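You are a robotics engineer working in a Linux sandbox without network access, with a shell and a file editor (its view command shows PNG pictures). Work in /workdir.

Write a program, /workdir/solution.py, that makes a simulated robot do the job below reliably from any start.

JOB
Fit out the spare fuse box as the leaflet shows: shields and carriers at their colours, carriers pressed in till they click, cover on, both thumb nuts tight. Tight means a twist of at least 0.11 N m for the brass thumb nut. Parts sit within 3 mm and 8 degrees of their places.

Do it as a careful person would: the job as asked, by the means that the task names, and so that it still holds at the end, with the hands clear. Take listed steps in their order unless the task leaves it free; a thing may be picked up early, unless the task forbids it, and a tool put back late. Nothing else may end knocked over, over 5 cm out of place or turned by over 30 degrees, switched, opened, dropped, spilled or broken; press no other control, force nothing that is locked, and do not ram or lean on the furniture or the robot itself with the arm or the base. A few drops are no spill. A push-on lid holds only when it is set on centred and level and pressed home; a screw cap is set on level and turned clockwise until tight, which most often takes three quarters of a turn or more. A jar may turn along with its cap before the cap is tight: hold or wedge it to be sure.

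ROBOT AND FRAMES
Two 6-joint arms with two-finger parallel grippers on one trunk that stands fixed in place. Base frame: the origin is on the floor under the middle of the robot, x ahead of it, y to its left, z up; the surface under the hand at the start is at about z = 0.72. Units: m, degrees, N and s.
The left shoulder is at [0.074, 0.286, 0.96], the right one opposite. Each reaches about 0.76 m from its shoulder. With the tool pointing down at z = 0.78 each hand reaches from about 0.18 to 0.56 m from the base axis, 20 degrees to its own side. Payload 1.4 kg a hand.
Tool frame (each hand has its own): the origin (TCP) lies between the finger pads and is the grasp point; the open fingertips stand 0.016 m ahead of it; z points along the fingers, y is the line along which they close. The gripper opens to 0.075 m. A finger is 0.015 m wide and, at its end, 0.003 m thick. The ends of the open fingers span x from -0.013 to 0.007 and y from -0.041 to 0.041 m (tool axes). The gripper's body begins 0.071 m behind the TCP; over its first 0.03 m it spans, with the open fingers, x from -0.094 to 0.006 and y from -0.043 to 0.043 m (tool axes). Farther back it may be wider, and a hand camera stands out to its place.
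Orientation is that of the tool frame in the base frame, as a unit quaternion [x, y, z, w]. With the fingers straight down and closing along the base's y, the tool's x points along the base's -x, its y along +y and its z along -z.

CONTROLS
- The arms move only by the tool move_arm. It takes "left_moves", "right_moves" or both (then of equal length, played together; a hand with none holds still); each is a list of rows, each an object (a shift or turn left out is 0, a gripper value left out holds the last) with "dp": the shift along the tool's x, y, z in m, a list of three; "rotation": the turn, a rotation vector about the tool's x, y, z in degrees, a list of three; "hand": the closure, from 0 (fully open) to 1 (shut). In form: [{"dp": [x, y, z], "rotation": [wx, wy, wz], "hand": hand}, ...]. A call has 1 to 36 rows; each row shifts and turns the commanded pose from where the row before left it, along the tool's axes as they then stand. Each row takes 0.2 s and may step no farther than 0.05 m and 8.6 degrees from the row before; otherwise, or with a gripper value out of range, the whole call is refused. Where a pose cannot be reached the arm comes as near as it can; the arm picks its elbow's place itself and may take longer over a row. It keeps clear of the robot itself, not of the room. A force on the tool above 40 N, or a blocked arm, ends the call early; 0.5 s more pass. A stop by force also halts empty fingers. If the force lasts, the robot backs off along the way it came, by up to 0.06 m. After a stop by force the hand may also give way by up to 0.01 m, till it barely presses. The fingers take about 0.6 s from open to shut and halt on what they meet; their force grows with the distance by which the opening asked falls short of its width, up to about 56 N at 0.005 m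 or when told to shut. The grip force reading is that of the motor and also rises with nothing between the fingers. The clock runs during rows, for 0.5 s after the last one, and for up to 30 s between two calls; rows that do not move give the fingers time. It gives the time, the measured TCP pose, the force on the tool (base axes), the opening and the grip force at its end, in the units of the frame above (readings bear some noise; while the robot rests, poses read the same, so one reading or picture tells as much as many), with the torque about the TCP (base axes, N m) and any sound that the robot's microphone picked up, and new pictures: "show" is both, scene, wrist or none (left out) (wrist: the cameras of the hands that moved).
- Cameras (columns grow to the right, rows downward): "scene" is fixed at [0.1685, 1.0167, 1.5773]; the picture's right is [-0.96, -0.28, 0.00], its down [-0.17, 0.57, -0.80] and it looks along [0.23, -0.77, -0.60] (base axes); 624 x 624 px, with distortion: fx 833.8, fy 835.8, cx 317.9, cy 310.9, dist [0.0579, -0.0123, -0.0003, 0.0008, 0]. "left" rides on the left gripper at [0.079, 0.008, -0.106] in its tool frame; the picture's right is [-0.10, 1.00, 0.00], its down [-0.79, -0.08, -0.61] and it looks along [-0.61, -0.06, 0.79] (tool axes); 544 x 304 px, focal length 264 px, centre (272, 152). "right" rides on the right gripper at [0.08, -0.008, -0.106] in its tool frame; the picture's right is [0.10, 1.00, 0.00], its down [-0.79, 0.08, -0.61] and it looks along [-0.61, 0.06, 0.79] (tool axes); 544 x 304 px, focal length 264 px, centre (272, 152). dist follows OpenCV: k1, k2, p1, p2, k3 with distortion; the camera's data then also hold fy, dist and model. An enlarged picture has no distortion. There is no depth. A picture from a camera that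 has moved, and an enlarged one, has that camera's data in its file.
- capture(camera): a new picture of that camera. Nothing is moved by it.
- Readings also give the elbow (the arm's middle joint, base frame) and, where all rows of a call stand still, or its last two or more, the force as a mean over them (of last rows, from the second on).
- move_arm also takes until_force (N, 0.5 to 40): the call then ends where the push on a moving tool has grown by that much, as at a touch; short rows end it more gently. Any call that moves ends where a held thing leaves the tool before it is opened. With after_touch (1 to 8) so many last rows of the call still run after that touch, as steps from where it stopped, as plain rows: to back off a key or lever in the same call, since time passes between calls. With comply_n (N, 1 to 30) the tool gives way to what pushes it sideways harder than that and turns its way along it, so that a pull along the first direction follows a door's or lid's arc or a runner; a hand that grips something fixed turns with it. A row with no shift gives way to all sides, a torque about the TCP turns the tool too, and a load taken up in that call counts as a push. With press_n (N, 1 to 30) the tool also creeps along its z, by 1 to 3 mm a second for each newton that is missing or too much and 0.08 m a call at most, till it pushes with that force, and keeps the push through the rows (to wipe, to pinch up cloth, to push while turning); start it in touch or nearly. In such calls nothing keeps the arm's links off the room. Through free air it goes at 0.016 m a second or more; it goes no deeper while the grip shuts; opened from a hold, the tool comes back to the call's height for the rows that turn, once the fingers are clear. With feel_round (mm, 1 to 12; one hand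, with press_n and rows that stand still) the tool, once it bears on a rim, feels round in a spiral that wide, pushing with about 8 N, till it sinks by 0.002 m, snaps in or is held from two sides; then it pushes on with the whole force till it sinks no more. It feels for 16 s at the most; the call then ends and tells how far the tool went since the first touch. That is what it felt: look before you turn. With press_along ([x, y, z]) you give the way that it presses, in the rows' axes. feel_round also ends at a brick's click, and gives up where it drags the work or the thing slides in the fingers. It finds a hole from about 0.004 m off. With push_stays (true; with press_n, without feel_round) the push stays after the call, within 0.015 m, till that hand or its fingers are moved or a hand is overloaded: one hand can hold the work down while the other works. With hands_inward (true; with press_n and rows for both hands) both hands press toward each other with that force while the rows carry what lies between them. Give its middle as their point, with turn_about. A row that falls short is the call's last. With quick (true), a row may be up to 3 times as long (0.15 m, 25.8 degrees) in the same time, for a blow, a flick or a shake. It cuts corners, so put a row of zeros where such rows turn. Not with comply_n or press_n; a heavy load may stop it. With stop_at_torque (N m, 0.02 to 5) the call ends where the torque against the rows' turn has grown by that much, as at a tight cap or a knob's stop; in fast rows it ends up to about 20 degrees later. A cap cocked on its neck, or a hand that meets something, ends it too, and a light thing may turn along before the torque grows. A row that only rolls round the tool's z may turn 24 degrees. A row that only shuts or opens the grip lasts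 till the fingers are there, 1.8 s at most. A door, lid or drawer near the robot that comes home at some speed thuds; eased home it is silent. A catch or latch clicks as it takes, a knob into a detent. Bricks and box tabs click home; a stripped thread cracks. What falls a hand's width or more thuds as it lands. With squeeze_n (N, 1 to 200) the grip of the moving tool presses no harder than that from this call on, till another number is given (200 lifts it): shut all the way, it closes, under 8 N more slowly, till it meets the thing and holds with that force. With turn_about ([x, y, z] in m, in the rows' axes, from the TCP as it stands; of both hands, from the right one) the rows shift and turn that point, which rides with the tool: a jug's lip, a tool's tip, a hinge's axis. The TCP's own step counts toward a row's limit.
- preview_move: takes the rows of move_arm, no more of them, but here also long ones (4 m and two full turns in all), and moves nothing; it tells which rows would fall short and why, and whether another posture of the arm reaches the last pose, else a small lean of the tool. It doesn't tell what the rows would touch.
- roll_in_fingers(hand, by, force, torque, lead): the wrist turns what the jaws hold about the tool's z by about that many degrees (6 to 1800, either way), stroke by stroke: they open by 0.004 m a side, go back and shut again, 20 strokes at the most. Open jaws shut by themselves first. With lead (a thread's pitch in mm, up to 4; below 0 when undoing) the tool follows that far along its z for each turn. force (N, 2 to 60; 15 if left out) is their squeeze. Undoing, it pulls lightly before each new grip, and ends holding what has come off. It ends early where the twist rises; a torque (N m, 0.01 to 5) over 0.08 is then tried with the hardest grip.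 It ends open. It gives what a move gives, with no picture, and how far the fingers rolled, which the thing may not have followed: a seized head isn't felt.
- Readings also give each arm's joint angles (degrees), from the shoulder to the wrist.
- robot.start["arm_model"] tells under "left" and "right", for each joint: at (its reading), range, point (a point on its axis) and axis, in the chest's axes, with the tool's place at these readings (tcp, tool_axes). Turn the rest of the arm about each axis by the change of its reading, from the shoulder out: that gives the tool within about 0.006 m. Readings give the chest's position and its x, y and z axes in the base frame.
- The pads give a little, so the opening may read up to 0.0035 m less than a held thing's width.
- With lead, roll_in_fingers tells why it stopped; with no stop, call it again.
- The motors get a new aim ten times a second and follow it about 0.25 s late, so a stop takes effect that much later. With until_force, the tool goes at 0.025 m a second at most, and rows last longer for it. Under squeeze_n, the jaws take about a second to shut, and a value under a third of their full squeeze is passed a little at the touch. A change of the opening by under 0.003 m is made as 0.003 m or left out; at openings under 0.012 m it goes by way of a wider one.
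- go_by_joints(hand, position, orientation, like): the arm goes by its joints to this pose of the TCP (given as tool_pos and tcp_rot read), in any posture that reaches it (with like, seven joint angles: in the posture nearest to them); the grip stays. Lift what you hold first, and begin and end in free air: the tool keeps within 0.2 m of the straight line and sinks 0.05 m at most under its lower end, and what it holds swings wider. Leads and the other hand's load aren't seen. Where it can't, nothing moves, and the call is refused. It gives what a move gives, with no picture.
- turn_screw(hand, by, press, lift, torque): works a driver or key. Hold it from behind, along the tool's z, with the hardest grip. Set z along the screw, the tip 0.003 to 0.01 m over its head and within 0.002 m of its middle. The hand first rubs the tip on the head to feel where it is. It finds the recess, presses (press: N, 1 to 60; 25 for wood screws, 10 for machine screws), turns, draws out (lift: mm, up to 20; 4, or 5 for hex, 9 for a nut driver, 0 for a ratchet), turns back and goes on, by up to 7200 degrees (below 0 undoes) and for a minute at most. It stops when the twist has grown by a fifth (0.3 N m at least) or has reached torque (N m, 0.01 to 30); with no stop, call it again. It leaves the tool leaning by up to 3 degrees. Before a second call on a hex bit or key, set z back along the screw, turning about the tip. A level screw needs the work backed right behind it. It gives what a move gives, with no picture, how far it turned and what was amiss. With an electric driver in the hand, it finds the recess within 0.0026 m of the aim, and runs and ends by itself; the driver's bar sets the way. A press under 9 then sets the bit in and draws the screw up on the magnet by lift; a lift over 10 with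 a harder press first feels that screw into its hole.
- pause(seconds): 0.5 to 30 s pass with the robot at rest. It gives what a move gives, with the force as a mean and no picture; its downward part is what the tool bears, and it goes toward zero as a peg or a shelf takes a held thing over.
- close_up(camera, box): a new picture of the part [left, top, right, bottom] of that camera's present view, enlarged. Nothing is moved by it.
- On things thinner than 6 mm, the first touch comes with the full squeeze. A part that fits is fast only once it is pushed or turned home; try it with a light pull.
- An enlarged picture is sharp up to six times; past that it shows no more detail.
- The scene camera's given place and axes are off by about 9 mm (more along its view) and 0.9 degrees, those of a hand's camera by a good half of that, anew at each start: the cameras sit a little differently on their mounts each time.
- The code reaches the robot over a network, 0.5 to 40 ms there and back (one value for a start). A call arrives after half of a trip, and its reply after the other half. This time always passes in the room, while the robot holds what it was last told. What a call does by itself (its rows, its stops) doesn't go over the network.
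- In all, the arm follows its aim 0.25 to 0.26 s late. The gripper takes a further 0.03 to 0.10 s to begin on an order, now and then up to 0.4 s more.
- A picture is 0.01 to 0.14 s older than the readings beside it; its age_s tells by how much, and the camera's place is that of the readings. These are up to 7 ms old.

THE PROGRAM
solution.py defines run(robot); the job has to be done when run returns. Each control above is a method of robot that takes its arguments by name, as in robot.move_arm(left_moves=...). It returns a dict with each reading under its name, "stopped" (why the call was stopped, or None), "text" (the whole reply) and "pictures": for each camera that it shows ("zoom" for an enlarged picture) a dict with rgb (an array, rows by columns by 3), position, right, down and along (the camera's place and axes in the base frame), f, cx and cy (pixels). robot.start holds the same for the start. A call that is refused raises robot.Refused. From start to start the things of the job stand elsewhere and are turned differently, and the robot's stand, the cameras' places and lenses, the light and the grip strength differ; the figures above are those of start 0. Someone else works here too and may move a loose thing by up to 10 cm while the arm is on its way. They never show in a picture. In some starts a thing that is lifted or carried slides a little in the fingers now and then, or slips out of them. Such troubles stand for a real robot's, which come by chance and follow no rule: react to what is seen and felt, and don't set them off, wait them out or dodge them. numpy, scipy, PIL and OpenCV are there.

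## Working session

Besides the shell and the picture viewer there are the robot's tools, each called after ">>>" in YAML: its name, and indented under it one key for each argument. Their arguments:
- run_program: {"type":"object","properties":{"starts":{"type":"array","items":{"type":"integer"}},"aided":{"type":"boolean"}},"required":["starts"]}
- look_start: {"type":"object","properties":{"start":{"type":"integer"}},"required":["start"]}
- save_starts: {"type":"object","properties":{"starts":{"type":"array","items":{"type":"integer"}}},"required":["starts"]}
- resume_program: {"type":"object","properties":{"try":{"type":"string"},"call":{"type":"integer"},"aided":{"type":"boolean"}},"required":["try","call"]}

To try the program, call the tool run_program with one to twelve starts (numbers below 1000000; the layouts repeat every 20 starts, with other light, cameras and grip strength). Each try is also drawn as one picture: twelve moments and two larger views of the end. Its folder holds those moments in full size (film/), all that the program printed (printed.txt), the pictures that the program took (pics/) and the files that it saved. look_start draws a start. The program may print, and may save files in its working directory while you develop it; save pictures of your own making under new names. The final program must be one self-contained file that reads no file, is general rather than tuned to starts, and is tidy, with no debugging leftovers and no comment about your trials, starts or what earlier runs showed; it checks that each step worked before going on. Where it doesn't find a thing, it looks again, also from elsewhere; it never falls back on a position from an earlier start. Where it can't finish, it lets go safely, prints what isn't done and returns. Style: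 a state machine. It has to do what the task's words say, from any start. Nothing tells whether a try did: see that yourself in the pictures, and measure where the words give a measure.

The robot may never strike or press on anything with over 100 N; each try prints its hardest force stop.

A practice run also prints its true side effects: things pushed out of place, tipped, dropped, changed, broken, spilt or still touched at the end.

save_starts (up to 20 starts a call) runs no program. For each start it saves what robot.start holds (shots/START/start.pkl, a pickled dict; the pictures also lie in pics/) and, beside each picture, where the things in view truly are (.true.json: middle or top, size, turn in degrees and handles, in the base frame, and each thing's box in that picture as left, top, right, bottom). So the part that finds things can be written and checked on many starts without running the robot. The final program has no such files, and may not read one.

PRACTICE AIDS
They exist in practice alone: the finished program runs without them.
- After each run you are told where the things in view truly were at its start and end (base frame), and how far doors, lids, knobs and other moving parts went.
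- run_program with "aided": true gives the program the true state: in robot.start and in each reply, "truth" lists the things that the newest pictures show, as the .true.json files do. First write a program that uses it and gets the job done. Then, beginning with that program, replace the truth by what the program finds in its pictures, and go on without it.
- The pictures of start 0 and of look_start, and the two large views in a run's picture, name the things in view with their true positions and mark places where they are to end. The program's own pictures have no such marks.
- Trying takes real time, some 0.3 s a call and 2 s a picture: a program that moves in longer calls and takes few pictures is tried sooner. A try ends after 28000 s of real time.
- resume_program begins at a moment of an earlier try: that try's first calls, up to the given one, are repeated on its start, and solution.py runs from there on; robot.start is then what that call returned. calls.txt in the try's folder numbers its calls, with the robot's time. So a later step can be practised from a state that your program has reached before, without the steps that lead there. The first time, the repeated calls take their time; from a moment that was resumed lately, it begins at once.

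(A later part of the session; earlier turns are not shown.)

```bash
cd /workdir && cat src/j_job.py src/d_shapes.py; cat build.py ed.py
```

```text
# ---------------------------------------------------------------- the job

PATIENCE = 12           # setbacks in a row, after which the job is given up
TRAY_VIEWS = ((-0.09, 0.31), (0.07, 0.31), (0, 0.37), (0, 0.25), (-0.11, 0.37), (0.1, 0.37), (0.1, 0.25))
SWEEP = [(x, side * y, *sight) for sight in SIGHTS      # views all over the table, a part's own side first
         for side in (1, -1) for y in (0.31, 0.15, 0.42, 0) for x in (-0.09, 0.07)]


class Job:
    """The state machine: each state is a method that returns the next one."""

    def __init__(self, robot):
        self.arms = self.left, self.right = Arm(robot, 'left'), Arm(robot, 'right')
        self.world = World()
        self.places = [Place(SHIELD, WAYS[way], way_y(way), 0, way) for way in (0, 1, 2, 5, 4, 3)]
        self.places += [Place(CARRIER, WAYS[way], way_y(way), 12, way) for way in (5, 4, 3, 2, 1, 0)]
        self.places += [Place(COVER, 'cream', 0, 0)]
        self.places += [Place(NUT, 'brass', side * STUD, 41) for side in (1, -1)]
        self.arm = self.part = self.place = self.plan = None
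        self.goal, self.side, self.origins = None, 0, []        # where the part in hand goes, or may go back to
        self.setbacks = self.refits = self.searches = 0
        self.prepared, self.misses = False, []

    def run(self):
        state = self.prepare
        while state:
            try:
                P('#', state.__name__, max(a.reply['time'] for a in self.arms))
                state = state()
            except (Setback, self.left.robot.Refused) as trouble:
                print(f'{state.__name__}: {trouble}')
                P('!!', trouble)
                self.setbacks += 1
                state = self.recover if self.setbacks < PATIENCE + 4 else self.report

    def use(self, arm):
        """Make way for an arm."""
        if self.arm not in (None, arm):
            self.arm.park()
        self.arm = arm
        return arm

    def prepare(self):
        for arm in self.arms:
            self.arm = arm
            arm.get_in_step()
            arm.park()
        self.arm = None
        for arm, kinds in ((self.right, (CARRIER, NUT)), (self.left, (SHIELD, COVER))):
            learn_hand(self.use(arm))
            learn_arm(arm, self.world)
            for k, (x, y) in enumerate(TRAY_VIEWS):
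                if k < 2 or any(self.lacks(place) for place in self.places if place.kind in kinds):
                    self.world.survey(arm, self.beside_base(x, arm.sign * y))
        self.prepared = True
        return self.choose

    def beside_base(self, x, y):
        return self.world.base[:3, 3] + (x, y - 0.025, 0)

    def lacks(self, place):
        """Whether fewer parts of a place's sort are known than the box takes."""
        return len(self.world.parts_for(place)) < sum(alike(other, place) for other in self.places)

    def choose(self):
        """Pick the next place in the leaflet's order, a part for it, and an arm and a grip.

        A place for which no part can be had is put off till the others of its step are done.
        """
        world, due = self.world, [place for place in self.places if not place.done]
        if not due or self.setbacks >= PATIENCE:
            return self.finish
        if not self.prepared:
            return self.prepare
        due = [place for place in due if place.kind is due[0].kind]
        place = self.place = min(due, key=lambda place: place.put_off)
        if self.lacks(place) and (world.leads or self.searches < len(SWEEP)):
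            return self.search
        parts = [p for p in world.parts_for(place) if not (p.place and p.place.done)]
        if not parts:
            place.put_off, self.searches, self.setbacks = place.put_off + 1, 0, self.setbacks + 5
            raise Setback(f'no part is seen for the {place}')
        parts = [p for p in parts if world.over_base(p.middle)][:1] or parts
        if place.on_stud and parts[0].place is place:
            self.part, self.goal = parts[0], place
            return self.tighten
        plan = min((self.route(part) for part in parts), key=lambda plan: plan.cost)
        if plan.arm is None:
            place.put_off += 1
            for part in parts if place.put_off > 1 else ():
                world.lose(part)
            raise Setback(f'no arm can bring a part for the {place}')
        self.plan, self.part, self.goal, self.side = plan, plan.part, plan.goal, plan.side
        P('==', self.part, '->', self.goal, self.plan.arm.side, round(self.plan.cost, 1), self.plan.grip.yaw, self.plan.grip.lean, self.plan.side)
        return self.pick

    def route(self, part):
        """The plan for a part's next move: to its place, or to a stop if that makes it easier."""
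        world, best = self.world, Plan()
        if not part.lying:
            planner = Planner(self.arms, part, fitting_grips(part), world.solids(part), self.misses)
            best = planner.plan(self.place, world)
            if best.cost > 3.5:
                best = self.by_way_of(self.base_stops(part), planner, best)
        if best.cost > (12 if part.fallen else 30):
            planner = Planner(self.arms, part, salvage_grips(part), world.solids(part), self.misses)
            best = self.by_way_of(self.rack_stops(part) + self.table_stops(part), planner, best)
        return best

    def by_way_of(self, stops, planner, best):
        """The best of a plan and those to these stops, with what is then left to do counted in."""
        world, part = self.world, planner.part
        for stop in stops:
            left = Part(part.kind, part.colour, stop.where(world))
            extra = 3 if left.lying else 1
            plan = planner.plan(stop, world, best.cost - extra - 4 * left.lying)
            if plan.arm is None:
                continue
            if left.lying and part.kind is CARRIER:
                onward = Planner(self.arms, left, salvage_grips(left), planner.solids)
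                extra += min([30] + [onward.plan(rest, world, 30).cost for rest in self.rack_stops(part)])
            elif not (left.lying or stop.rack):
                extra += Planner(self.arms, left, fitting_grips(left), planner.solids).plan(self.place, world).cost / 2
            plan.cost += extra
            best = min(best, plan, key=lambda plan: plan.cost)
        return best

    def base_stops(self, part):
        """Where on the base a standing part may wait, to be taken on from there with a new grip."""
        if part.place or part.kind is COVER:
            return []
        if part.kind is NUT:
            return [Place(NUT, 'brass', y, 41) for y in (-70, 70)]
        return [p for p in self.places if p.kind is part.kind and not p.done and p is not self.place]

    def vacant(self, rests, part):
        others = [p.T for p in self.world.parts if p is not part]
        return [rest for rest in rests if all(norm((T - rest.T)[:2, 3]) > 0.05 for T in others)]

    def rack_stops(self, part):
        return self.vacant([Rest(CARRIER, rack.T @ shift(y=y * MM), rack)
                            for rack in self.world.racks for y in (0, 70, -70) if part.kind is CARRIER], part)

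    def table_stops(self, part):
        """Free spots in front of the base, or in its tray for the cover.

        A carrier is laid on its side there, and so is a cover that lies on its back.
        """
        kind, base = part.kind, self.world.base
        if kind is COVER:
            stance, axes = turn(Y, 90 * (part.T[2, 2] < -0.7)), [Y]
            spots = [flat(*self.beside_base(0, 0.31)[:2], TRAY, yaw) for yaw in range(0, 360, 30)]
        else:
            stance, axes = (ON_SIDE, [X, Z]) if kind is CARRIER else (np.eye(4), [X] if kind is NUT else [X, Y])
            drop = 0.003 * (kind is NUT)
            spots = [base @ flat(-0.115, y * MM, TABLE - PLATE + drop, yaw)
                     for y in (-50, 40) for yaw in (-90, -45, -135, 0, 180)]
        stance = shift(z=np.abs(stance[2, :3]) @ kind.size / 2) @ stance @ pose(-kind.middle)
        return self.vacant([Rest(kind, spot @ stance, axis=axis) for axis in axes for spot in spots], part)

    def search(self):
        """Look for a missing part: round where it was lost, then all over."""
        if self.world.leads:
            point, *sight = self.world.leads.pop(0)
        else:
            x, y, *sight = SWEEP[self.searches]
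            point = self.beside_base(x, y if self.place.kind in (SHIELD, COVER) else -y)
            self.searches += 1
        side = point[1] - 0.2 * np.sin(np.radians(sight[1]))
        arm = self.arm if abs(side) < 0.1 else self.left if side > 0 else self.right
        self.world.survey(self.use(arm), point, *sight, self.place)
        return self.choose

    def pick(self):
        arm, world, part, plan = self.use(self.plan.arm), self.world, self.part, self.plan
        if part.kind is COVER and plan.goal is self.place:
            in_the_way = part.fallen and norm((part.middle - world.base[:3, 3])[:2]) < 0.2
            arm.travel(world.base @ shift(z=0.09 if in_the_way else 0.02) @ plan.spin @ plan.grip.T)
            world.see_base(arm, [arm.look()])
        self.misses.append((arm.side, plan.grip.yaw))
        if not take(arm, world, part, plan.grip):
            self.setbacks += 0.5
            return self.choose
        self.origins = [part.place] if part.place else self.rack_stops(part) or [Rest(part.kind, part.T)] * (not part.fallen)
        part.place, part.fallen = None, False
        self.refits, self.searches, self.misses, world.leads = 0, 0, [], []
        arm.in_hand = arm.in_hand @ inv(plan.spin)
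        arm.rise(0.035, pace=0.008, free=False)
        if not plan.grip.edge_on(part):
            world.see_held(arm)
        return self.fit

    def fit(self):
        """Bring the held part to its goal and leave it there."""
        arm, world, goal = self.arm, self.world, self.goal
        if goal.rack:
            set_in_rack(arm, world, goal, self.side)
        elif isinstance(goal, Rest):
            set_down(arm, goal.tipped(self.side))
        elif goal.kind is SHIELD:
            set_shield(arm, world, goal, self.side)
        elif goal.kind is CARRIER:
            set_carrier(arm, world, goal, self.side)
            if goal is self.place:
                press_carrier(arm)
                if not arm.clicked and world.measure(arm, goal.seat)[2, 3] > 0.003:
                    raise Setback(f'the {goal} does not click')
            let_go(arm)
        elif goal.kind is COVER:
            set_cover(arm, world)
        elif goal.on_stud:
            set_nut(arm, world, goal)
            self.part.place = goal
            return self.tighten
        else:
            arm.travel(goal.where(world) @ shift(z=0.02) @ inv(arm.in_hand))
            world.measure(arm, goal.seat)
            set_down(arm, goal.where(world))
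        return self.check

    def tighten(self):
        seat = self.goal.where(self.world)
        arm = max(self.arms, key=lambda arm: strokes_for(arm, seat)[0] + 30 * (arm is self.arm))
        screw_down(self.use(arm), self.world, self.part)
        return self.check

    def check(self):
        """Look whether the part sits where it should."""
        arm, world, part, goal = self.arm, self.world, self.part, self.goal
        if isinstance(goal, Rest):
            world.lose(part)
            world.survey(arm, part.middle, 0.22)
            return self.choose
        part.place = goal
        if part.kind is COVER:
            view = world.overlook_base(arm)
        else:
            view = arm.look(apply(inv(arm.camera), part.middle))
            world.see_base(arm, [arm.look(), view])
        if part.kind is NUT:
            seated = world.see_again(arm, part, 4) and goal.height(world, part) < 0.004
        else:
            seated = world.sits(arm, part, goal.seat, view) or part.kind is CARRIER
        if seated and goal is self.place:
            part.T, goal.done, self.setbacks = goal.where(world), True, 0
        elif not (world.see_again(arm, part, 4) or world.see_again(arm, part, 10)):
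            world.lose(part)
            raise Setback(f'the {part} is not where it was left')
        elif goal is self.place:
            raise Setback(f'the {goal} does not sit well')
        return self.choose

    def recover(self):
        """Get the hand clear, and go on with the part if it is still held."""
        arm, world, part = self.arm, self.world, self.arm.held
        if part and self.goal.on_stud and arm.gap > 0.008 and arm.holds_fast():
            part.T, part.place = arm.tool @ arm.in_hand, self.goal
        if part is None or arm.clicked or part.place:
            arm.held = None
            arm.grip(min(arm.gap + 0.008, OPEN))
        else:
            arm.grip(0)
        arm.rise(0.035, pace=0.012, free=False)
        if not arm.in_step:
            arm.get_in_step()
        if not world.base_seen:
            world.overlook_base(arm, (20, 0, -20)[int(self.setbacks) % 3])
        if part is None or part.place:
            return self.choose
        if arm.clicked:
            return self.check
        if arm.gap > 0.008 or self.plan.grip.width < 0.008 and not arm.slipped:
            return self.replan
        print(f'the {part} has slipped out of the fingers')
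        part.T, arm.held = arm.tool @ arm.in_hand, None
        world.lose(part)
        arm.grip(OPEN)
        return self.choose

    def replan(self):
        """Try the goal again with the part as it is now held; failing that, put the part down."""
        arm, world, grip = self.arm, self.world, self.plan.grip
        self.refits += 1
        goals = [self.goal] * (self.refits % 3 > 0 and self.setbacks < PATIENCE) + self.origins * (self.refits < 6)
        goals += self.table_stops(self.part)
        grip.T = inv(arm.in_hand)
        planner = Planner([arm], self.part, [grip], world.solids(self.part))
        for goal in goals:
            plan = planner.plan(goal, world)
            if plan.arm:
                self.goal, self.side, arm.in_hand = goal, plan.side, arm.in_hand @ inv(plan.spin)
                P('==', self.part, '-->', goal, plan.cost)
                break
        return self.fit

    def finish(self):
        self.arm.park()
        return self.report

    def report(self):
        for place in self.places:
            if not place.done:
                print(f'not done: the {place}')


def run(robot):
    Job(robot).run()
# ---------------------------------------------------------------- the kit

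TABLE = 0.720           # heights in m
TRAY = TABLE + 0.004
PLATE = TABLE + 0.020
PITCH = 32.0            # between the base's ways, mm
STUD = 106.0            # from the middle of the ways to each stud, mm
TIP = 9.0               # the studs stand so many mm out of the cover
THREAD = 5.6            # and a nut sinks to this height before its thread takes
WAYS = ('white', 'white', 'blue', 'yellow', 'red', 'green')     # counted from the main switch

SIDE_WALLS = [((x, -117, 0), (x + 2, 117, 41)) for x in (-32, 30)]        # the cover's
END_WALLS = [((-32, y, 0), (32, y + 2, 41)) for y in (-117, 115)]
ROOF = (-32, -117, 39), (32, 117, 41)
HANDLE = (-7, -24, 41), (7, 24, 53)


def way_y(way):
    return (way - 2.5) * PITCH


def block(lo, hi):
    return Solid.box(np.array(lo) * MM, np.array(hi) * MM)


@functools.cache
def base_shape(shields=(), covered=False):
    """Origin on the plate amid the ways; x away from the labels, y away from the switch."""
    s = Shape(3.5)
    for y in map(way_y, () if covered else shields):
        s.box((-24, y - 12, 4), (24, y + 12, 12), outline=False, without=((2, -1),), tag='shield')
        for x in (-14, 14):
            s.patch(x - 2, x + 2, y - 4.75, y + 4.75, 12, step=2.5, sign=1, tag='shield')
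    if covered:
        s.box((-32, -117, 0), (32, 117, 41), outline=False, tag='plate')
        s.box(*HANDLE, outline=False, margin=2, tag='handle')
    for way in range(6):
        y = way_y(way)
        s.patch(-51.95, -39.75, y - 11.1, y + 11.1, 0.2, sign=-1, step=2, tag='label')
    s.box((-54.8, -173.3, -6), (54.8, 124.5, 0.2), outline=False, without=((2, -1),), solid=False,
          tag='plate')
    s.patch(-27.45, 27.45, -95.45, 95.45, 4, tag='frame', step=5)
    s.patch(-24.6, 24.6, -92.55, 92.55, 4, tag='frame', step=5)
    for k in range(5):
        y = (k - 2) * PITCH
        for side in (-1, 1):
            s.line((-24.6, y + side * 3.5, 4), (24.6, y + side * 3.5, 4), side * Y, Z, tag='frame')
        s.solids.append(block((-24.5, y - 3.3, 0), (24.5, y + 3.3, 3.7)))
    for side in (-1, 1):
        s.patch(side * 14.05 - 2.1, side * 14.05 + 2.1, -85.8, 85.8, 0.2, tag='bus')
        s.rod(0, side * STUD, 1, 41, 2.85, step=2, tag='stud')
        s.rod(0, side * STUD, 42, 48, 2.85, step=1, tag='stud')
        s.ring(0, side * STUD, 50, 2, 10, tag='tip', margin=0)
        s.solids.append(block((-1.9, side * STUD - 1.9, 0), (1.9, side * STUD + 1.9, 49)))
    s.solids.append(block((-41, -168, 0), (41, -124, 26)))
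    return s.done()


def shield_shape():
    s = Shape(2)
    s.box((-24, -12, 0), (24, 12, 12), outline=False, tag='body')
    for side in (-1, 1):
        z = 6 + 6 * side
        for x in (-14, 14):
            s.patch(x - 2, x + 2, -4.75, 4.75, z, side * Z, step=1.2, margin=0.4, sign=1, tag='mark')
            s.paint('hole', side * Z, [x], (-2.5, 0, 2.5), [z])
        s.paint('own', side * Z, (-20.5, -8, -3, 3, 8, 20.5), (-8.5, 0, 8.5), [z])
        s.paint('own', side * Y, (-20, -10, 0, 10, 20), [side * 12], (4, 8))
        s.paint('own', side * X, [side * 24], (-8, 0, 8), (4, 8))
    return s.done()


def carrier_shape():
    s = Shape(2)
    s.box((-22, -10, 0), (22, 10, 14), 1.5, tag='body', without=((2, 1),))
    s.box((-22, -10, 14), (22, 10, 22), 1.5, tag='body', without=((2, -1),))
    s.patch(-12, 12, -2, 2, 22, step=1.5, margin=0.4, tag='mark')
    for side in (-1, 1):
        s.line((-20, side * 9.8, 14), (20, side * 9.8, 14), Z, side * Y, tag='seam')
        s.line((side * 21.8, -8, 14), (side * 21.8, 8, 14), Z, side * X, tag='seam')
        s.box((side * 14 - 1, -3.75, -18), (side * 14 + 1, 3.75, 0), without=((2, 1),), step=1.5,
              tag='blade')
        s.paint('own', side * Y, (-18, -12, -6, 0, 6, 12, 18), [side * 10], [17.6])
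        s.paint('own', side * X, [side * 22], (-6, 0, 6), [17.6])
        s.paint('pale', side * Y, (-18, -9, 0, 9, 18), [side * 10], (5, 10.5))
        s.paint('pale', side * X, [side * 22], (-6, 0, 6), (5, 10.5))
    s.paint('own', Z, (-18, -12, -6, 0, 6, 12, 18), (-5.7, 5.7), [22])
    s.paint('window', Z, (-9, -4.5, 0, 4.5, 9), [0], [22])
    return s.done()


def cover_shape():
    s = Shape(4)
    s.box((-32, -117, 0), (32, 117, 41), outline=False, solid=False, tag='body')
    s.box(*HANDLE, outline=False, margin=2, tag='handle')
    s.solids += [block(*wall).moved(np.eye(4), -0.3 * MM) for wall in (*SIDE_WALLS, *END_WALLS, ROOF)]
    for z in (0, 39):
        s.patch(-30, 30, -115, 115, z, face=-Z, step=8, tag='inside')
    s.paint('wall', -Z, (-25, 25), range(-110, 111, 44), [0])
    for side in (-1, 1):
        s.ring(0, side * STUD, 41, 3.65, 16, sign=1, tag='mark')
        s.paint('hole', Z, (-1, 0, 1), [side * STUD], [41])
        s.paint('own', Z, (-25, -12, 12, 25), side * np.array([45, 65, 85, 110]), [41])
        s.paint('wall', side * X, [side * 32], range(-110, 111, 44), (6, 35))
    return s.done()


def nut_shape():
    s = Shape(1.5)
    s.rod(0, 0, 1, 11, 10.1, step=0.9, tag='body')
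    s.solids.append(Solid.around([rot(Z, a) @ (10, 0, z) * MM for a in range(0, 360, 12) for z in (0, 12)]))
    for side in (-1, 1):
        face, z = side * Z, 6 + 6 * side
        s.ring(0, 0, 6 + 6.1 * side, 9.55, 32, face, tag='body')
        s.ring(0, 0, 6 + 6.1 * side, 3.43, 16, face, tag='mark')
        s.ring(0, 0, 6 + 5 * side, 10.1, 32, face, wall=True, outline=True, tag='body')
        s.paint('own', face, (-5.6, 5.6), (-3.6, 0, 3.6), [z])
        s.paint('own', face, (-3.6, 0, 3.6), (-5.6, 5.6), [z])
        s.paint('hole', face, (-0.8, 0.8), (-0.8, 0.8), [z])
    for out in (X, Y, -X, -Y):
        s.paint('wall', out, [10 * out[0]], [10 * out[1]], (2, 6, 10))
    return s.done()


def rack_shape():
    s = Shape(3)
    s.box((-21.5, -92, -19), (21.5, 92, 0), outline=False, without=((2, -1),), tag='body')
    for x, out in ((-16, X), (-12, -X), (12, X), (16, -X)):
        s.line((x, -90, 0), (x, 90, 0), out, Z, sign=-1, tag='mark')
    return s.done()


class Kind:
    """A sort of part: its edges, and boxes in mm for its body and for what is gripped when it stands.

    When it has fallen it is gripped by its body or by one of its `walls`, clear of its `limbs`.
    """

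    def __init__(self, name, shape, body, handle=None, walls=(), limbs=(), top_heavy=0):
        self.name, self.shape = name, shape
        self.lo, self.hi = np.array(body) * MM
        self.middle, self.size = (self.lo + self.hi) / 2, self.hi - self.lo
        self.balance = self.middle + top_heavy * MM * Z
        self.solids = [block(*body)] + [block(*HANDLE)] * (HANDLE in limbs)
        self.handle = corners(*(handle or body)) * MM
        self.holds = [corners(*box) * MM for box in (body, *walls)]
        self.limbs = [block(*box) for box in (*walls, *limbs)]


BASE = base_shape()
SHIELD = Kind('shield', shield_shape(), ((-24, -12, 0), (24, 12, 12)), ((-24, -12, 5.8), (24, 12, 12)))
CARRIER = Kind('carrier', carrier_shape(), ((-22, -10, 0), (22, 10, 22)), ((-22, -10, 8), (22, 10, 22)),
               limbs=[((x - 1, -3.75, -18), (x + 1, 3.75, 0)) for x in (-14, 14)])
COVER = Kind('cover', cover_shape(), ((-32, -117, 0), (32, 117, 41)), ((-7, -24, 43), (7, 24, 53)),
             SIDE_WALLS, (*END_WALLS, ROOF, HANDLE), top_heavy=9)
NUT = Kind('nut', nut_shape(), ((-10, -10, 0), (10, 10, 12)), ((-10, -10, 3.5), (10, 10, 12)))
RACK = Kind('rack', rack_shape(), ((-21.5, -92, -19), (21.5, 92, 0)))
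FRAME = block((-28, -96, -1), (28, 96, 4))      # the ribs round the shields' pockets
BASE_SOLIDS = (block((-55, -174, -20), (55, 125, 0)), FRAME,
               block((-42, -170, 0), (42, -122, 34)), block((-3, STUD - 3, 0), (3, STUD + 3, 50)),
               block((-3, -STUD - 3, 0), (3, -STUD + 3, 50)))
YELLOW_LABEL = block((-55, 2, 0), (-37, 30, 1))
LEAFLET = block((175, -190, -20), (400, 150, 300))      # room kept free behind the base


# ---------------------------------------------------------------- the hand

OPEN = 0.075
FINGERTIP = np.array([6, 0, 15.5]) * MM     # the pads' corner on the camera's side
HEEL = np.array([-7.8, 0, 14]) * MM         # and on the other
FINGER = ((15.5, -7.8, 2.6), (-11.6, -29.5, 7.6), (-45, -57, 21.5), (-70, -70, 25))  # z, far x, thickness


def fingers_shape(gap):
    s = Shape(1.5)
    for side in (-1, 1):
        tip, end, near, kink, root, corner, heel, far = (
            (x, side * (y + gap / MM / 2), z) for x, y, z in (
                (6, 0.8, 15.5), (6, 2.3, 15.5), (6.15, 3.3, 12.3), (6.25, 7.6, -12.3),
                (6.35, 21.5, -45.7), (6, 0, 15.3), (-7.8, 0, 14), (-48.5, 1.6, -35.7)))
        s.line(tip, end, Z, X, sign=1, step=0.3, margin=0.2)
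        s.line(near, kink, side * Y, X, sign=1)
        s.line(kink, root, side * Y, X, sign=1, step=2)
        s.line(corner, heel, Z, -side * Y, sign=1, step=1)
        s.line(heel, far, Z - X, -side * Y, sign=1, step=2.5)
    return s.done()


def finger_sections(gap):
    """The corners of each convex piece of the two fingers."""
    for side in (-1, 1):
        for pair in zip(FINGER, FINGER[1:]):
            yield np.array([(x * MM, side * (gap / 2 + y * MM), z * MM)
                            for z, far, thick in pair for x in (far, 6.5) for y in (0, thick)])


def hand_solids(gap):
    return [*map(Solid.around, finger_sections(gap)), block((-94, -65, -101), (8, 65, -62))]


@functools.cache
def hand_points(gap_mm):
    """Points all over the fingers, the gripper's body and the camera."""
    z, far, thick = np.array(FINGER[::-1]).T
    points = [(x, side * (gap_mm / 2 + y), h)
              for h in 15.5 - np.arange(22) ** 1.46
              for x in np.linspace(np.interp(h, z, far), 6.5, int((25 - h) / 5) + 2)
              for y in (0, np.interp(h, z, thick)) for side in (-1, 1)]
    points += itertools.product(np.linspace(-94, 8, 9), np.linspace(-50, 50, 9), (-68, -105, -150))
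    points += itertools.product([-94], np.linspace(-50, 50, 9), range(-75, -140, -7))
    points += itertools.product((54, 79, 104), (-32, -16, 0, 16, 32), (-81, -106, -131))
    return np.array(points) * MM


import sys
from dev import source
s=source()
for f in sys.argv[1:]: s+='\n\n'+open(f).read()
compile(s,'solution.py','exec'); open('/workdir/solution.py','w').write(s)
def sub(f,a,b,n=1):
    f='src/'+[x for x in __import__('os').listdir('src') if x[0]==f][0]
    s=open(f).read(); assert a in s,(f,a); open(f,'w').write(s.replace(a,b) if n==0 else s.replace(a,b,n))
def cut(f,a,b,new):
    f='src/'+[x for x in __import__('os').listdir('src') if x[0]==f][0]
    s=open(f).read(); i=s.index(a); j=s.index(b,i) if b else len(s); open(f,'w').write(s[:i]+new+s[j:])
```

```bash
cd /workdir && cat src/a_geom.py src/g_plan.py; cat dev.py devhooks.py x_res.py rs.sh t_n5.py
```

```text
import functools
import itertools

import cv2
import numpy as np
from scipy.spatial import ConvexHull
from scipy.spatial.transform import Rotation

MM = 0.001
X, Y, Z = np.eye(3)


# ---------------------------------------------------------------- poses (4 x 4)

def rot(axis, degrees):
    return cv2.Rodrigues(np.asarray(axis, float) * np.radians(degrees))[0]


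def rotvec(R):
    return Rotation.from_matrix(R).as_rotvec()


def pose(p=(0, 0, 0), R=None):
    T = np.eye(4)
    T[:3, 3] = p
    if R is not None:
        T[:3, :3] = R
    return T


def shift(x=0.0, y=0.0, z=0.0):
    return pose((x, y, z))


def turn(axis, degrees):
    return pose(R=rot(axis, degrees))


def inv(T):
    return pose(-T[:3, :3].T @ T[:3, 3], T[:3, :3].T)


def apply(T, P):
    return np.asarray(P) @ T[:3, :3].T + T[:3, 3]


def twist(d):
    """The pose for a small step: three shifts, then a rotation vector."""
    return pose(d[:3], cv2.Rodrigues(np.array(d[3:], float))[0])


def untwist(T):
    return np.r_[T[:3, 3], rotvec(T[:3, :3])]


def lever(offset):
    """Turns a twist about one point into the twist of a point so far from it."""
    L = np.eye(6)
    L[:3, 3:] = np.cross(offset, np.eye(3))
    return L


def spread(mm, degrees):
    """Standard deviations of a twist."""
    return np.r_[np.ones(3) * mm * MM, np.radians(np.ones(3) * degrees)]


def yaw_of(T):
    return np.degrees(np.arctan2(T[1, 0] - T[0, 1], T[0, 0] + T[1, 1]))


def tilt_of(T):
    return np.degrees(np.arccos(np.clip(T[2, 2], -1, 1)))


def flat(x, y, z, yaw):
    return pose((x, y, z), rot(Z, yaw))


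def wrap(degrees, period=360):
    return (degrees + period / 2) % period - period / 2


def levelled(T, z=None):
    return flat(T[0, 3], T[1, 3], T[2, 3] if z is None else z, yaw_of(T))


def square(R):
    """The rotation nearest to a matrix of rounded axes."""
    return Rotation.from_matrix(R).as_matrix()


def norm(v):
    return np.linalg.norm(v, axis=-1)


def unit(v):
    return v / (norm(v)[..., None] + 1e-12)


def corners(lo, hi):
    return np.array(list(itertools.product(*zip(lo, hi))), float)


def dots(a, b):
    return np.einsum('ij,ij->i', a, b)




# ---------------------------------------------------------------- choosing a grip

SPARE = 0.012           # the fingers come down this much wider than a part
LET_GO = 0.005          # and open by this much to leave it


def clearance(T, gap, solids):
    """The least distance from the hand at T to these bodies and to the trays' floor."""
    P = apply(T, hand_points(round(gap / MM)))
    near = (solid for solid in solids if solid.depth(T[:3, 3]) > -0.2)
    return min([P[:, 2].min() - TRAY + 0.002] + [-solid.depth(P).max() for solid in near])


class Grip:
    """A way to hold a box of a part: the tool's pose in the part's frame, and the width between the pads."""

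    def __init__(self, stance, box, yaw, lean, aside=0.0, depth=None):
        self.yaw, self.lean, self.aside = yaw, lean, aside
        stance = turn(Z, -yaw) @ stance
        box = apply(stance, box)
        lo, hi = box.min(0), box.max(0)
        bottom = lo[2] if depth is None else max(lo[2] + 0.004 + 0.003 * bool(aside), hi[2] - depth)
        hand = hand_pose((0, 0, 0), 0, lean)
        tips = apply(hand, (FINGERTIP, HEEL))
        middle = (lo + hi) / 2 - 0.6 * tips[0] - 0.4 * tips[1]
        hand[:3, 3] = middle[0] + aside, middle[1], bottom - tips[:, 2].min()
        self.T, (self.length, self.width, _), self.depth = inv(stance) @ hand, hi - lo, hi[2] - bottom
        self.shallow = depth is not None and depth < 0.012

    def edge_on(self, part):
        """Whether the camera shows nothing but a nut's rim."""
        return part.kind is NUT and abs(self.T[2, 1]) > 0.7

    def hidden(self, arm, part, solids):
        """The share of a fallen part that other things hide from the camera."""
        eye, P = (part.T @ self.T @ arm.mount)[:3, 3], apply(part.T, part.kind.shape.P)
        return part.fallen and np.any([s.hides(eye, P) & (s.depth(P) < 0) for s in solids], axis=0).mean()

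    @property
    def cost(self):
        """Deep grips across the short way of a part, with a little lean, hold best."""
        return abs(self.lean - 10) / 25 + abs(self.width - 0.02) * 30 + abs(self.aside) * 200 + 2 * self.shallow


LEANS = (-30, -20, -10, 0, 10, 20, 28, 35)


def nut_grip(yaw, lean):
    grip = Grip(np.eye(4), NUT.handle, 0, lean)
    grip.yaw, grip.T = yaw, turn(Z, yaw) @ grip.T
    return grip


def fitting_grips(part):
    """The grips with which a standing part can be put in its place."""
    if part.kind is NUT:
        return [nut_grip(yaw, lean) for yaw in range(0, 360, 30) for lean in LEANS]
    yaws = range(0, 360, 180 if part.kind is COVER else 90)
    return [Grip(np.eye(4), part.kind.handle, yaw, lean) for yaw in yaws for lean in LEANS]


def salvage_grips(part):
    """The grips with which a part can be lifted from wherever it lies."""
    stances = [S for S in STANCES if S[2, :3] @ part.T[2, :3] > 0.45]
    asides = {COVER: (0,), NUT: (0,)}.get(part.kind, (0, 0.006, -0.006, 0.014, -0.014))
    depths = {COVER: (0.018,), NUT: (0.014,)}.get(part.kind, (0.018, 0.008))
    choices = itertools.product(stances, part.kind.holds, range(0, 360, 90), (-38, *LEANS, 42), asides, depths)
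    return [grip for grip in itertools.starmap(Grip, choices)
            if grip.width + SPARE < OPEN and abs(grip.aside) < grip.length / 3]


def strain(arm, T, gap, solids, steepest=44, brush=2):
    """How hard it is to work at a tool pose and above it; infinite where it can't be done.

    The hand may tilt by `steepest` degrees, and the soft arm may brush things by `brush` mm.
    """
    tilt = 180 - tilt_of(T)
    room = arm.room(T) if tilt < steepest else 0
    if room > 3.5:
        room = min(room, arm.room(shift(z=0.085) @ T) + 1)
    free = clearance(T, gap, solids) / MM if room > 3.5 else -np.inf
    if free < -brush:
        return np.inf
    return (max(0, 14 - room) / 5 + max(0, 4 - free) / 2 + max(0, 1 - free) * 4
            + abs(heading_of(T)) / 200 + max(0, tilt - 44) / 6)


def spins(part):
    """The turns after which a part is as good as before; a lying shield or nut may go either face up."""
    turns = [turn(Z, angle) for angle in range(0, 360, 30 if part.kind is NUT else 180)]
    if part.lying and part.kind in (SHIELD, NUT):
        turns += [T @ shift(z=part.kind.size[2]) @ turn(X, 180) for T in turns]
    return turns


class Plan:
    """An arm, its grip on a part, and where and how it leaves the part."""

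    def __init__(self, cost=np.inf, arm=None, part=None, grip=None, goal=None, side=0, spin=None):
        self.cost, self.arm, self.part, self.grip = cost, arm, part, grip
        self.goal, self.side, self.spin = goal, side, spin


class Planner:
    """Finds the easiest way to take one part to a goal; `misses` are the grips that have failed on it."""

    def __init__(self, arms, part, grips, solids, misses=()):
        self.arms, self.part, self.solids, self.misses = arms, part, solids, misses
        self.grips, self.known = sorted(grips, key=lambda grip: grip.cost), {}

    def pick_cost(self, arm, grip):
        part = self.part
        if part is not arm.held and (arm, grip) not in self.known:
            solids = self.solids + [limb.moved(part.T) for limb in part.kind.limbs if part.lying]
            cost = strain(arm, part.T @ grip.T, grip.width + SPARE, solids, brush=2 + 3 * part.fallen)
            if cost < np.inf:
                cost += 10 * grip.hidden(arm, part, self.solids)
            self.known[arm, grip] = cost + grip.cost + self.misses.count((arm.side, grip.yaw)) ** 2
        return self.known.get((arm, grip), 0.0)

    def plan(self, goal, world, limit=np.inf):
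        """The best plan to a goal; it has no arm if none costs less than the limit."""
        best, entries = Plan(limit), goal.entries(world)
        for grip, arm, side, spin in itertools.product(self.grips, self.arms, entries, spins(self.part)):
            if grip.cost >= best.cost:
                continue
            cost = self.pick_cost(arm, grip) + goal.bother(grip, side)
            if cost < best.cost:
                cost += max(strain(arm, T @ spin @ grip.T, grip.width + LET_GO, self.solids, goal.steepest)
                            for T in entries[side])
            if cost < best.cost:
                best = Plan(cost, arm, self.part, grip, goal, side, spin)
        return best
import glob, pickle, numpy as np, cv2
from mont import mont
np.set_printoptions(precision=2,suppress=True,linewidth=200)
def source(parts=None):
    return ''.join(open(f).read() for f in sorted(glob.glob('/workdir/src/*.py')) if parts is None or f.split('/')[-1][0] in parts)
def draw(view,items,k=1):
    im=cv2.resize(view.rgb,None,fx=k,fy=k,interpolation=cv2.INTER_CUBIC)
    for tr in items:
        hit=getattr(tr,'hit',np.ones(len(tr.k)))
        for p,h in zip(tr.uv,hit):
            q=((p+.5)*k-.5)*16
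            cv2.circle(im,(int(q[0]),int(q[1])),16,(0,255,255) if h>.5 else (255,0,255),-1,cv2.LINE_AA,4)
    return im


import pickle as _pk, time as _time
np.set_printoptions(precision=2, suppress=True, linewidth=220)
_out = open('log.txt', 'w'); _LOG = []
def P(*a): print(*a, file=_out, flush=True)
_look = Arm.look
def _look2(self, around=None, zoom=2):
    v = _look(self, around, zoom); v.n = len(_LOG)
    _LOG.append(dict(side=self.side, pic=dict(png=cv2.imencode('.png', v.rgb, [cv2.IMWRITE_PNG_COMPRESSION, 1])[1] if _RESUME else None, f=v.f, cx=v.cx + .5, cy=v.cy + .5), camera=self.camera, mount=self.mount, gap=self.gap, q=self.q, zoom=around is not None, truth=self.reply.get('truth')))
    return v
Arm.look = _look2
_cal = Arm.calibrate
def _cal2(self, base, fit):
    e = untwist(inv(base) @ self.camera @ fit.T) / spread(1, 1); _cal(self, base, fit)
    if len(self.sightings) < 8 or np.abs(e[:3]).max() > 3: P(' cal', self.side[0], f'{fit.score:.2f}', 'innov', e, 'off', self.offsets, self.stand[:2] * 1000)
Arm.calibrate = _cal2
_MOV = []
_led = Arm.led
def _led2(self, path): self._p = np.array(path)[1:]; return _led(self, path)
Arm.led = _led2
_move = Arm.move
def _move2(self, *g, **k):
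    q0, a0 = self.q.copy(), self.aim.copy(); _move(self, *g, **k)
    _MOV.append(dict(side=self.side, q0=q0, a0=a0, path=self._p, aim=self.aim.copy(), q=self.q.copy(), k=k, J=self.forward(self.q)[1]))
Arm.move = _move2
def _dump(): _pk.dump(_LOG, open('log.pkl', 'wb')); _pk.dump(_MOV, open('mov.pkl', 'wb'))

class _Proxy:
    def __init__(self, robot, n): self._r, self.n, self.start, self.Refused = robot, n, robot.start, robot.Refused
    def __getattr__(self, k):
        f = getattr(self._r, k)
        def g(**kw):
            self.n += 1; return f(**kw)
        return g
def _pickler(f, robot):
    class K(_pk.Pickler):
        def persistent_id(self, o):
            if o is robot: return 'robot'
            if isinstance(o, Kind): return o.name.upper()
            if isinstance(o, type) and globals().get(o.__name__) is o: return o.__name__
    return K(f)
def _save(job):
    r = job.left.robot
    for a in job.arms: a.wide.blurs = {}
    job.__dict__.pop('prepare', None)
    with open(f'st{r.n}.pkl', 'wb') as f: _pickler(f, r).dump(job)
    P('@ call', r.n)
_choose = Job.choose
def choose(self): _save(self); return _choose(self)
Job.choose = choose
_RESUME = None
def run(robot):
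    global _RESUME
    if _RESUME:
        def off(c):
            class U(_pk.Unpickler):
                def persistent_load(self, k): return None if k == 'robot' else globals()[k]
            j = U(open('/workdir/runs/%s/st%d.pkl' % c, 'rb')).load()
            return sum(np.abs(a.q - np.array(robot.start[a.side + '_joint angles'])[JOINTS]).sum() for a in j.arms)
        _RESUME = min(_RESUME, key=off); P('resume', _RESUME)
        r = _Proxy(robot, _RESUME[1])
        class U(_pk.Unpickler):
            def persistent_load(self, k): return r if k == 'robot' else globals()[k]
        job = U(open('/workdir/runs/%s/st%d.pkl' % _RESUME, 'rb')).load()
        job.prepare = job.choose
    else:
        job = Job(_Proxy(robot, 0))
    try: _prep(job); job.run()
    finally: _dump()
def _prep(job): pass

def _prep(job):
    w = job.world
    if w.leads: w.leads = [(w.leads[0][0], *s) for s in SIGHTS]
    first = next(p for p in job.places if not p.done)
    _ch, _ro = Job.choose, Job.route
    def choose(self):
        return self.finish if first.done or self.searches > 6 else _ch(self)
    spare = [p for p in w.parts if p.kind is NUT]
    Job.route = lambda self, part: Plan() if part in spare else _ro(self, part)
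    Job.choose = choose
    Job.tighten = Job.finish
    job.prepare = job.choose
#!/bin/bash
# rs.sh "RUN:CALL RUN:CALL" [extra files]: build for resuming
python3 -c "import sys; print('_RESUME=',[(a.split(':')[0],int(a.split(':')[1])) for a in sys.argv[1].split()])" "$1" > xr.py; shift; python3 build.py devhooks.py xr.py "$@"
from t_st import *
for r,c,col in (('061_start405',337,'red'),('061_start410',590,'white')):
    j=load(r,c); w=j.world
    part=[p for p in w.parts if p.kind is CARRIER and p.fallen and p.colour==col][0]
    print(part.middle,apply(inv(w.base),part.middle)*1000,part.T[:3,2])
    pl=Planner(j.arms,part,salvage_grips(part),w.solids(part)); rows=[]
    for g in pl.grips:
        for a in j.arms:
            T=part.T@g.T; q=a.inverse(T)
            if q is not None and a.chain.room(q)>-3 and not g.shallow: rows.append((round(a.room(T),1),a.side,g.yaw,g.lean,g.aside,round(pl.pick_cost(a,g),1),'clear',round(clearance(T,g.width+SPARE,pl.solids)*1000,1),round(clearance(T,g.width+SPARE,[])*1000,1),q.round()))
    for x in sorted(rows,key=lambda x:-x[0])[:7]: print(*x)
a=j.left; print(a.chain.low,a.chain.high)
for lean,roll in ((0,0),(20,0),(35,0),(42,0),(0,30),(0,45)):
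    out=[]
    for lim in (3.5,-2):
        for d in np.arange(0.8,0.3,-0.005):
            T=hand_pose((0.074+d,0.286,0.74),0,lean) if not roll else pose((0.074+d,0.286,0.74),rot(Y,-roll))@hand_pose((0,0,0),-90,0)
            if a.room(T)>lim: out.append(round(d,3)); break
    print(lean,roll,out)
```

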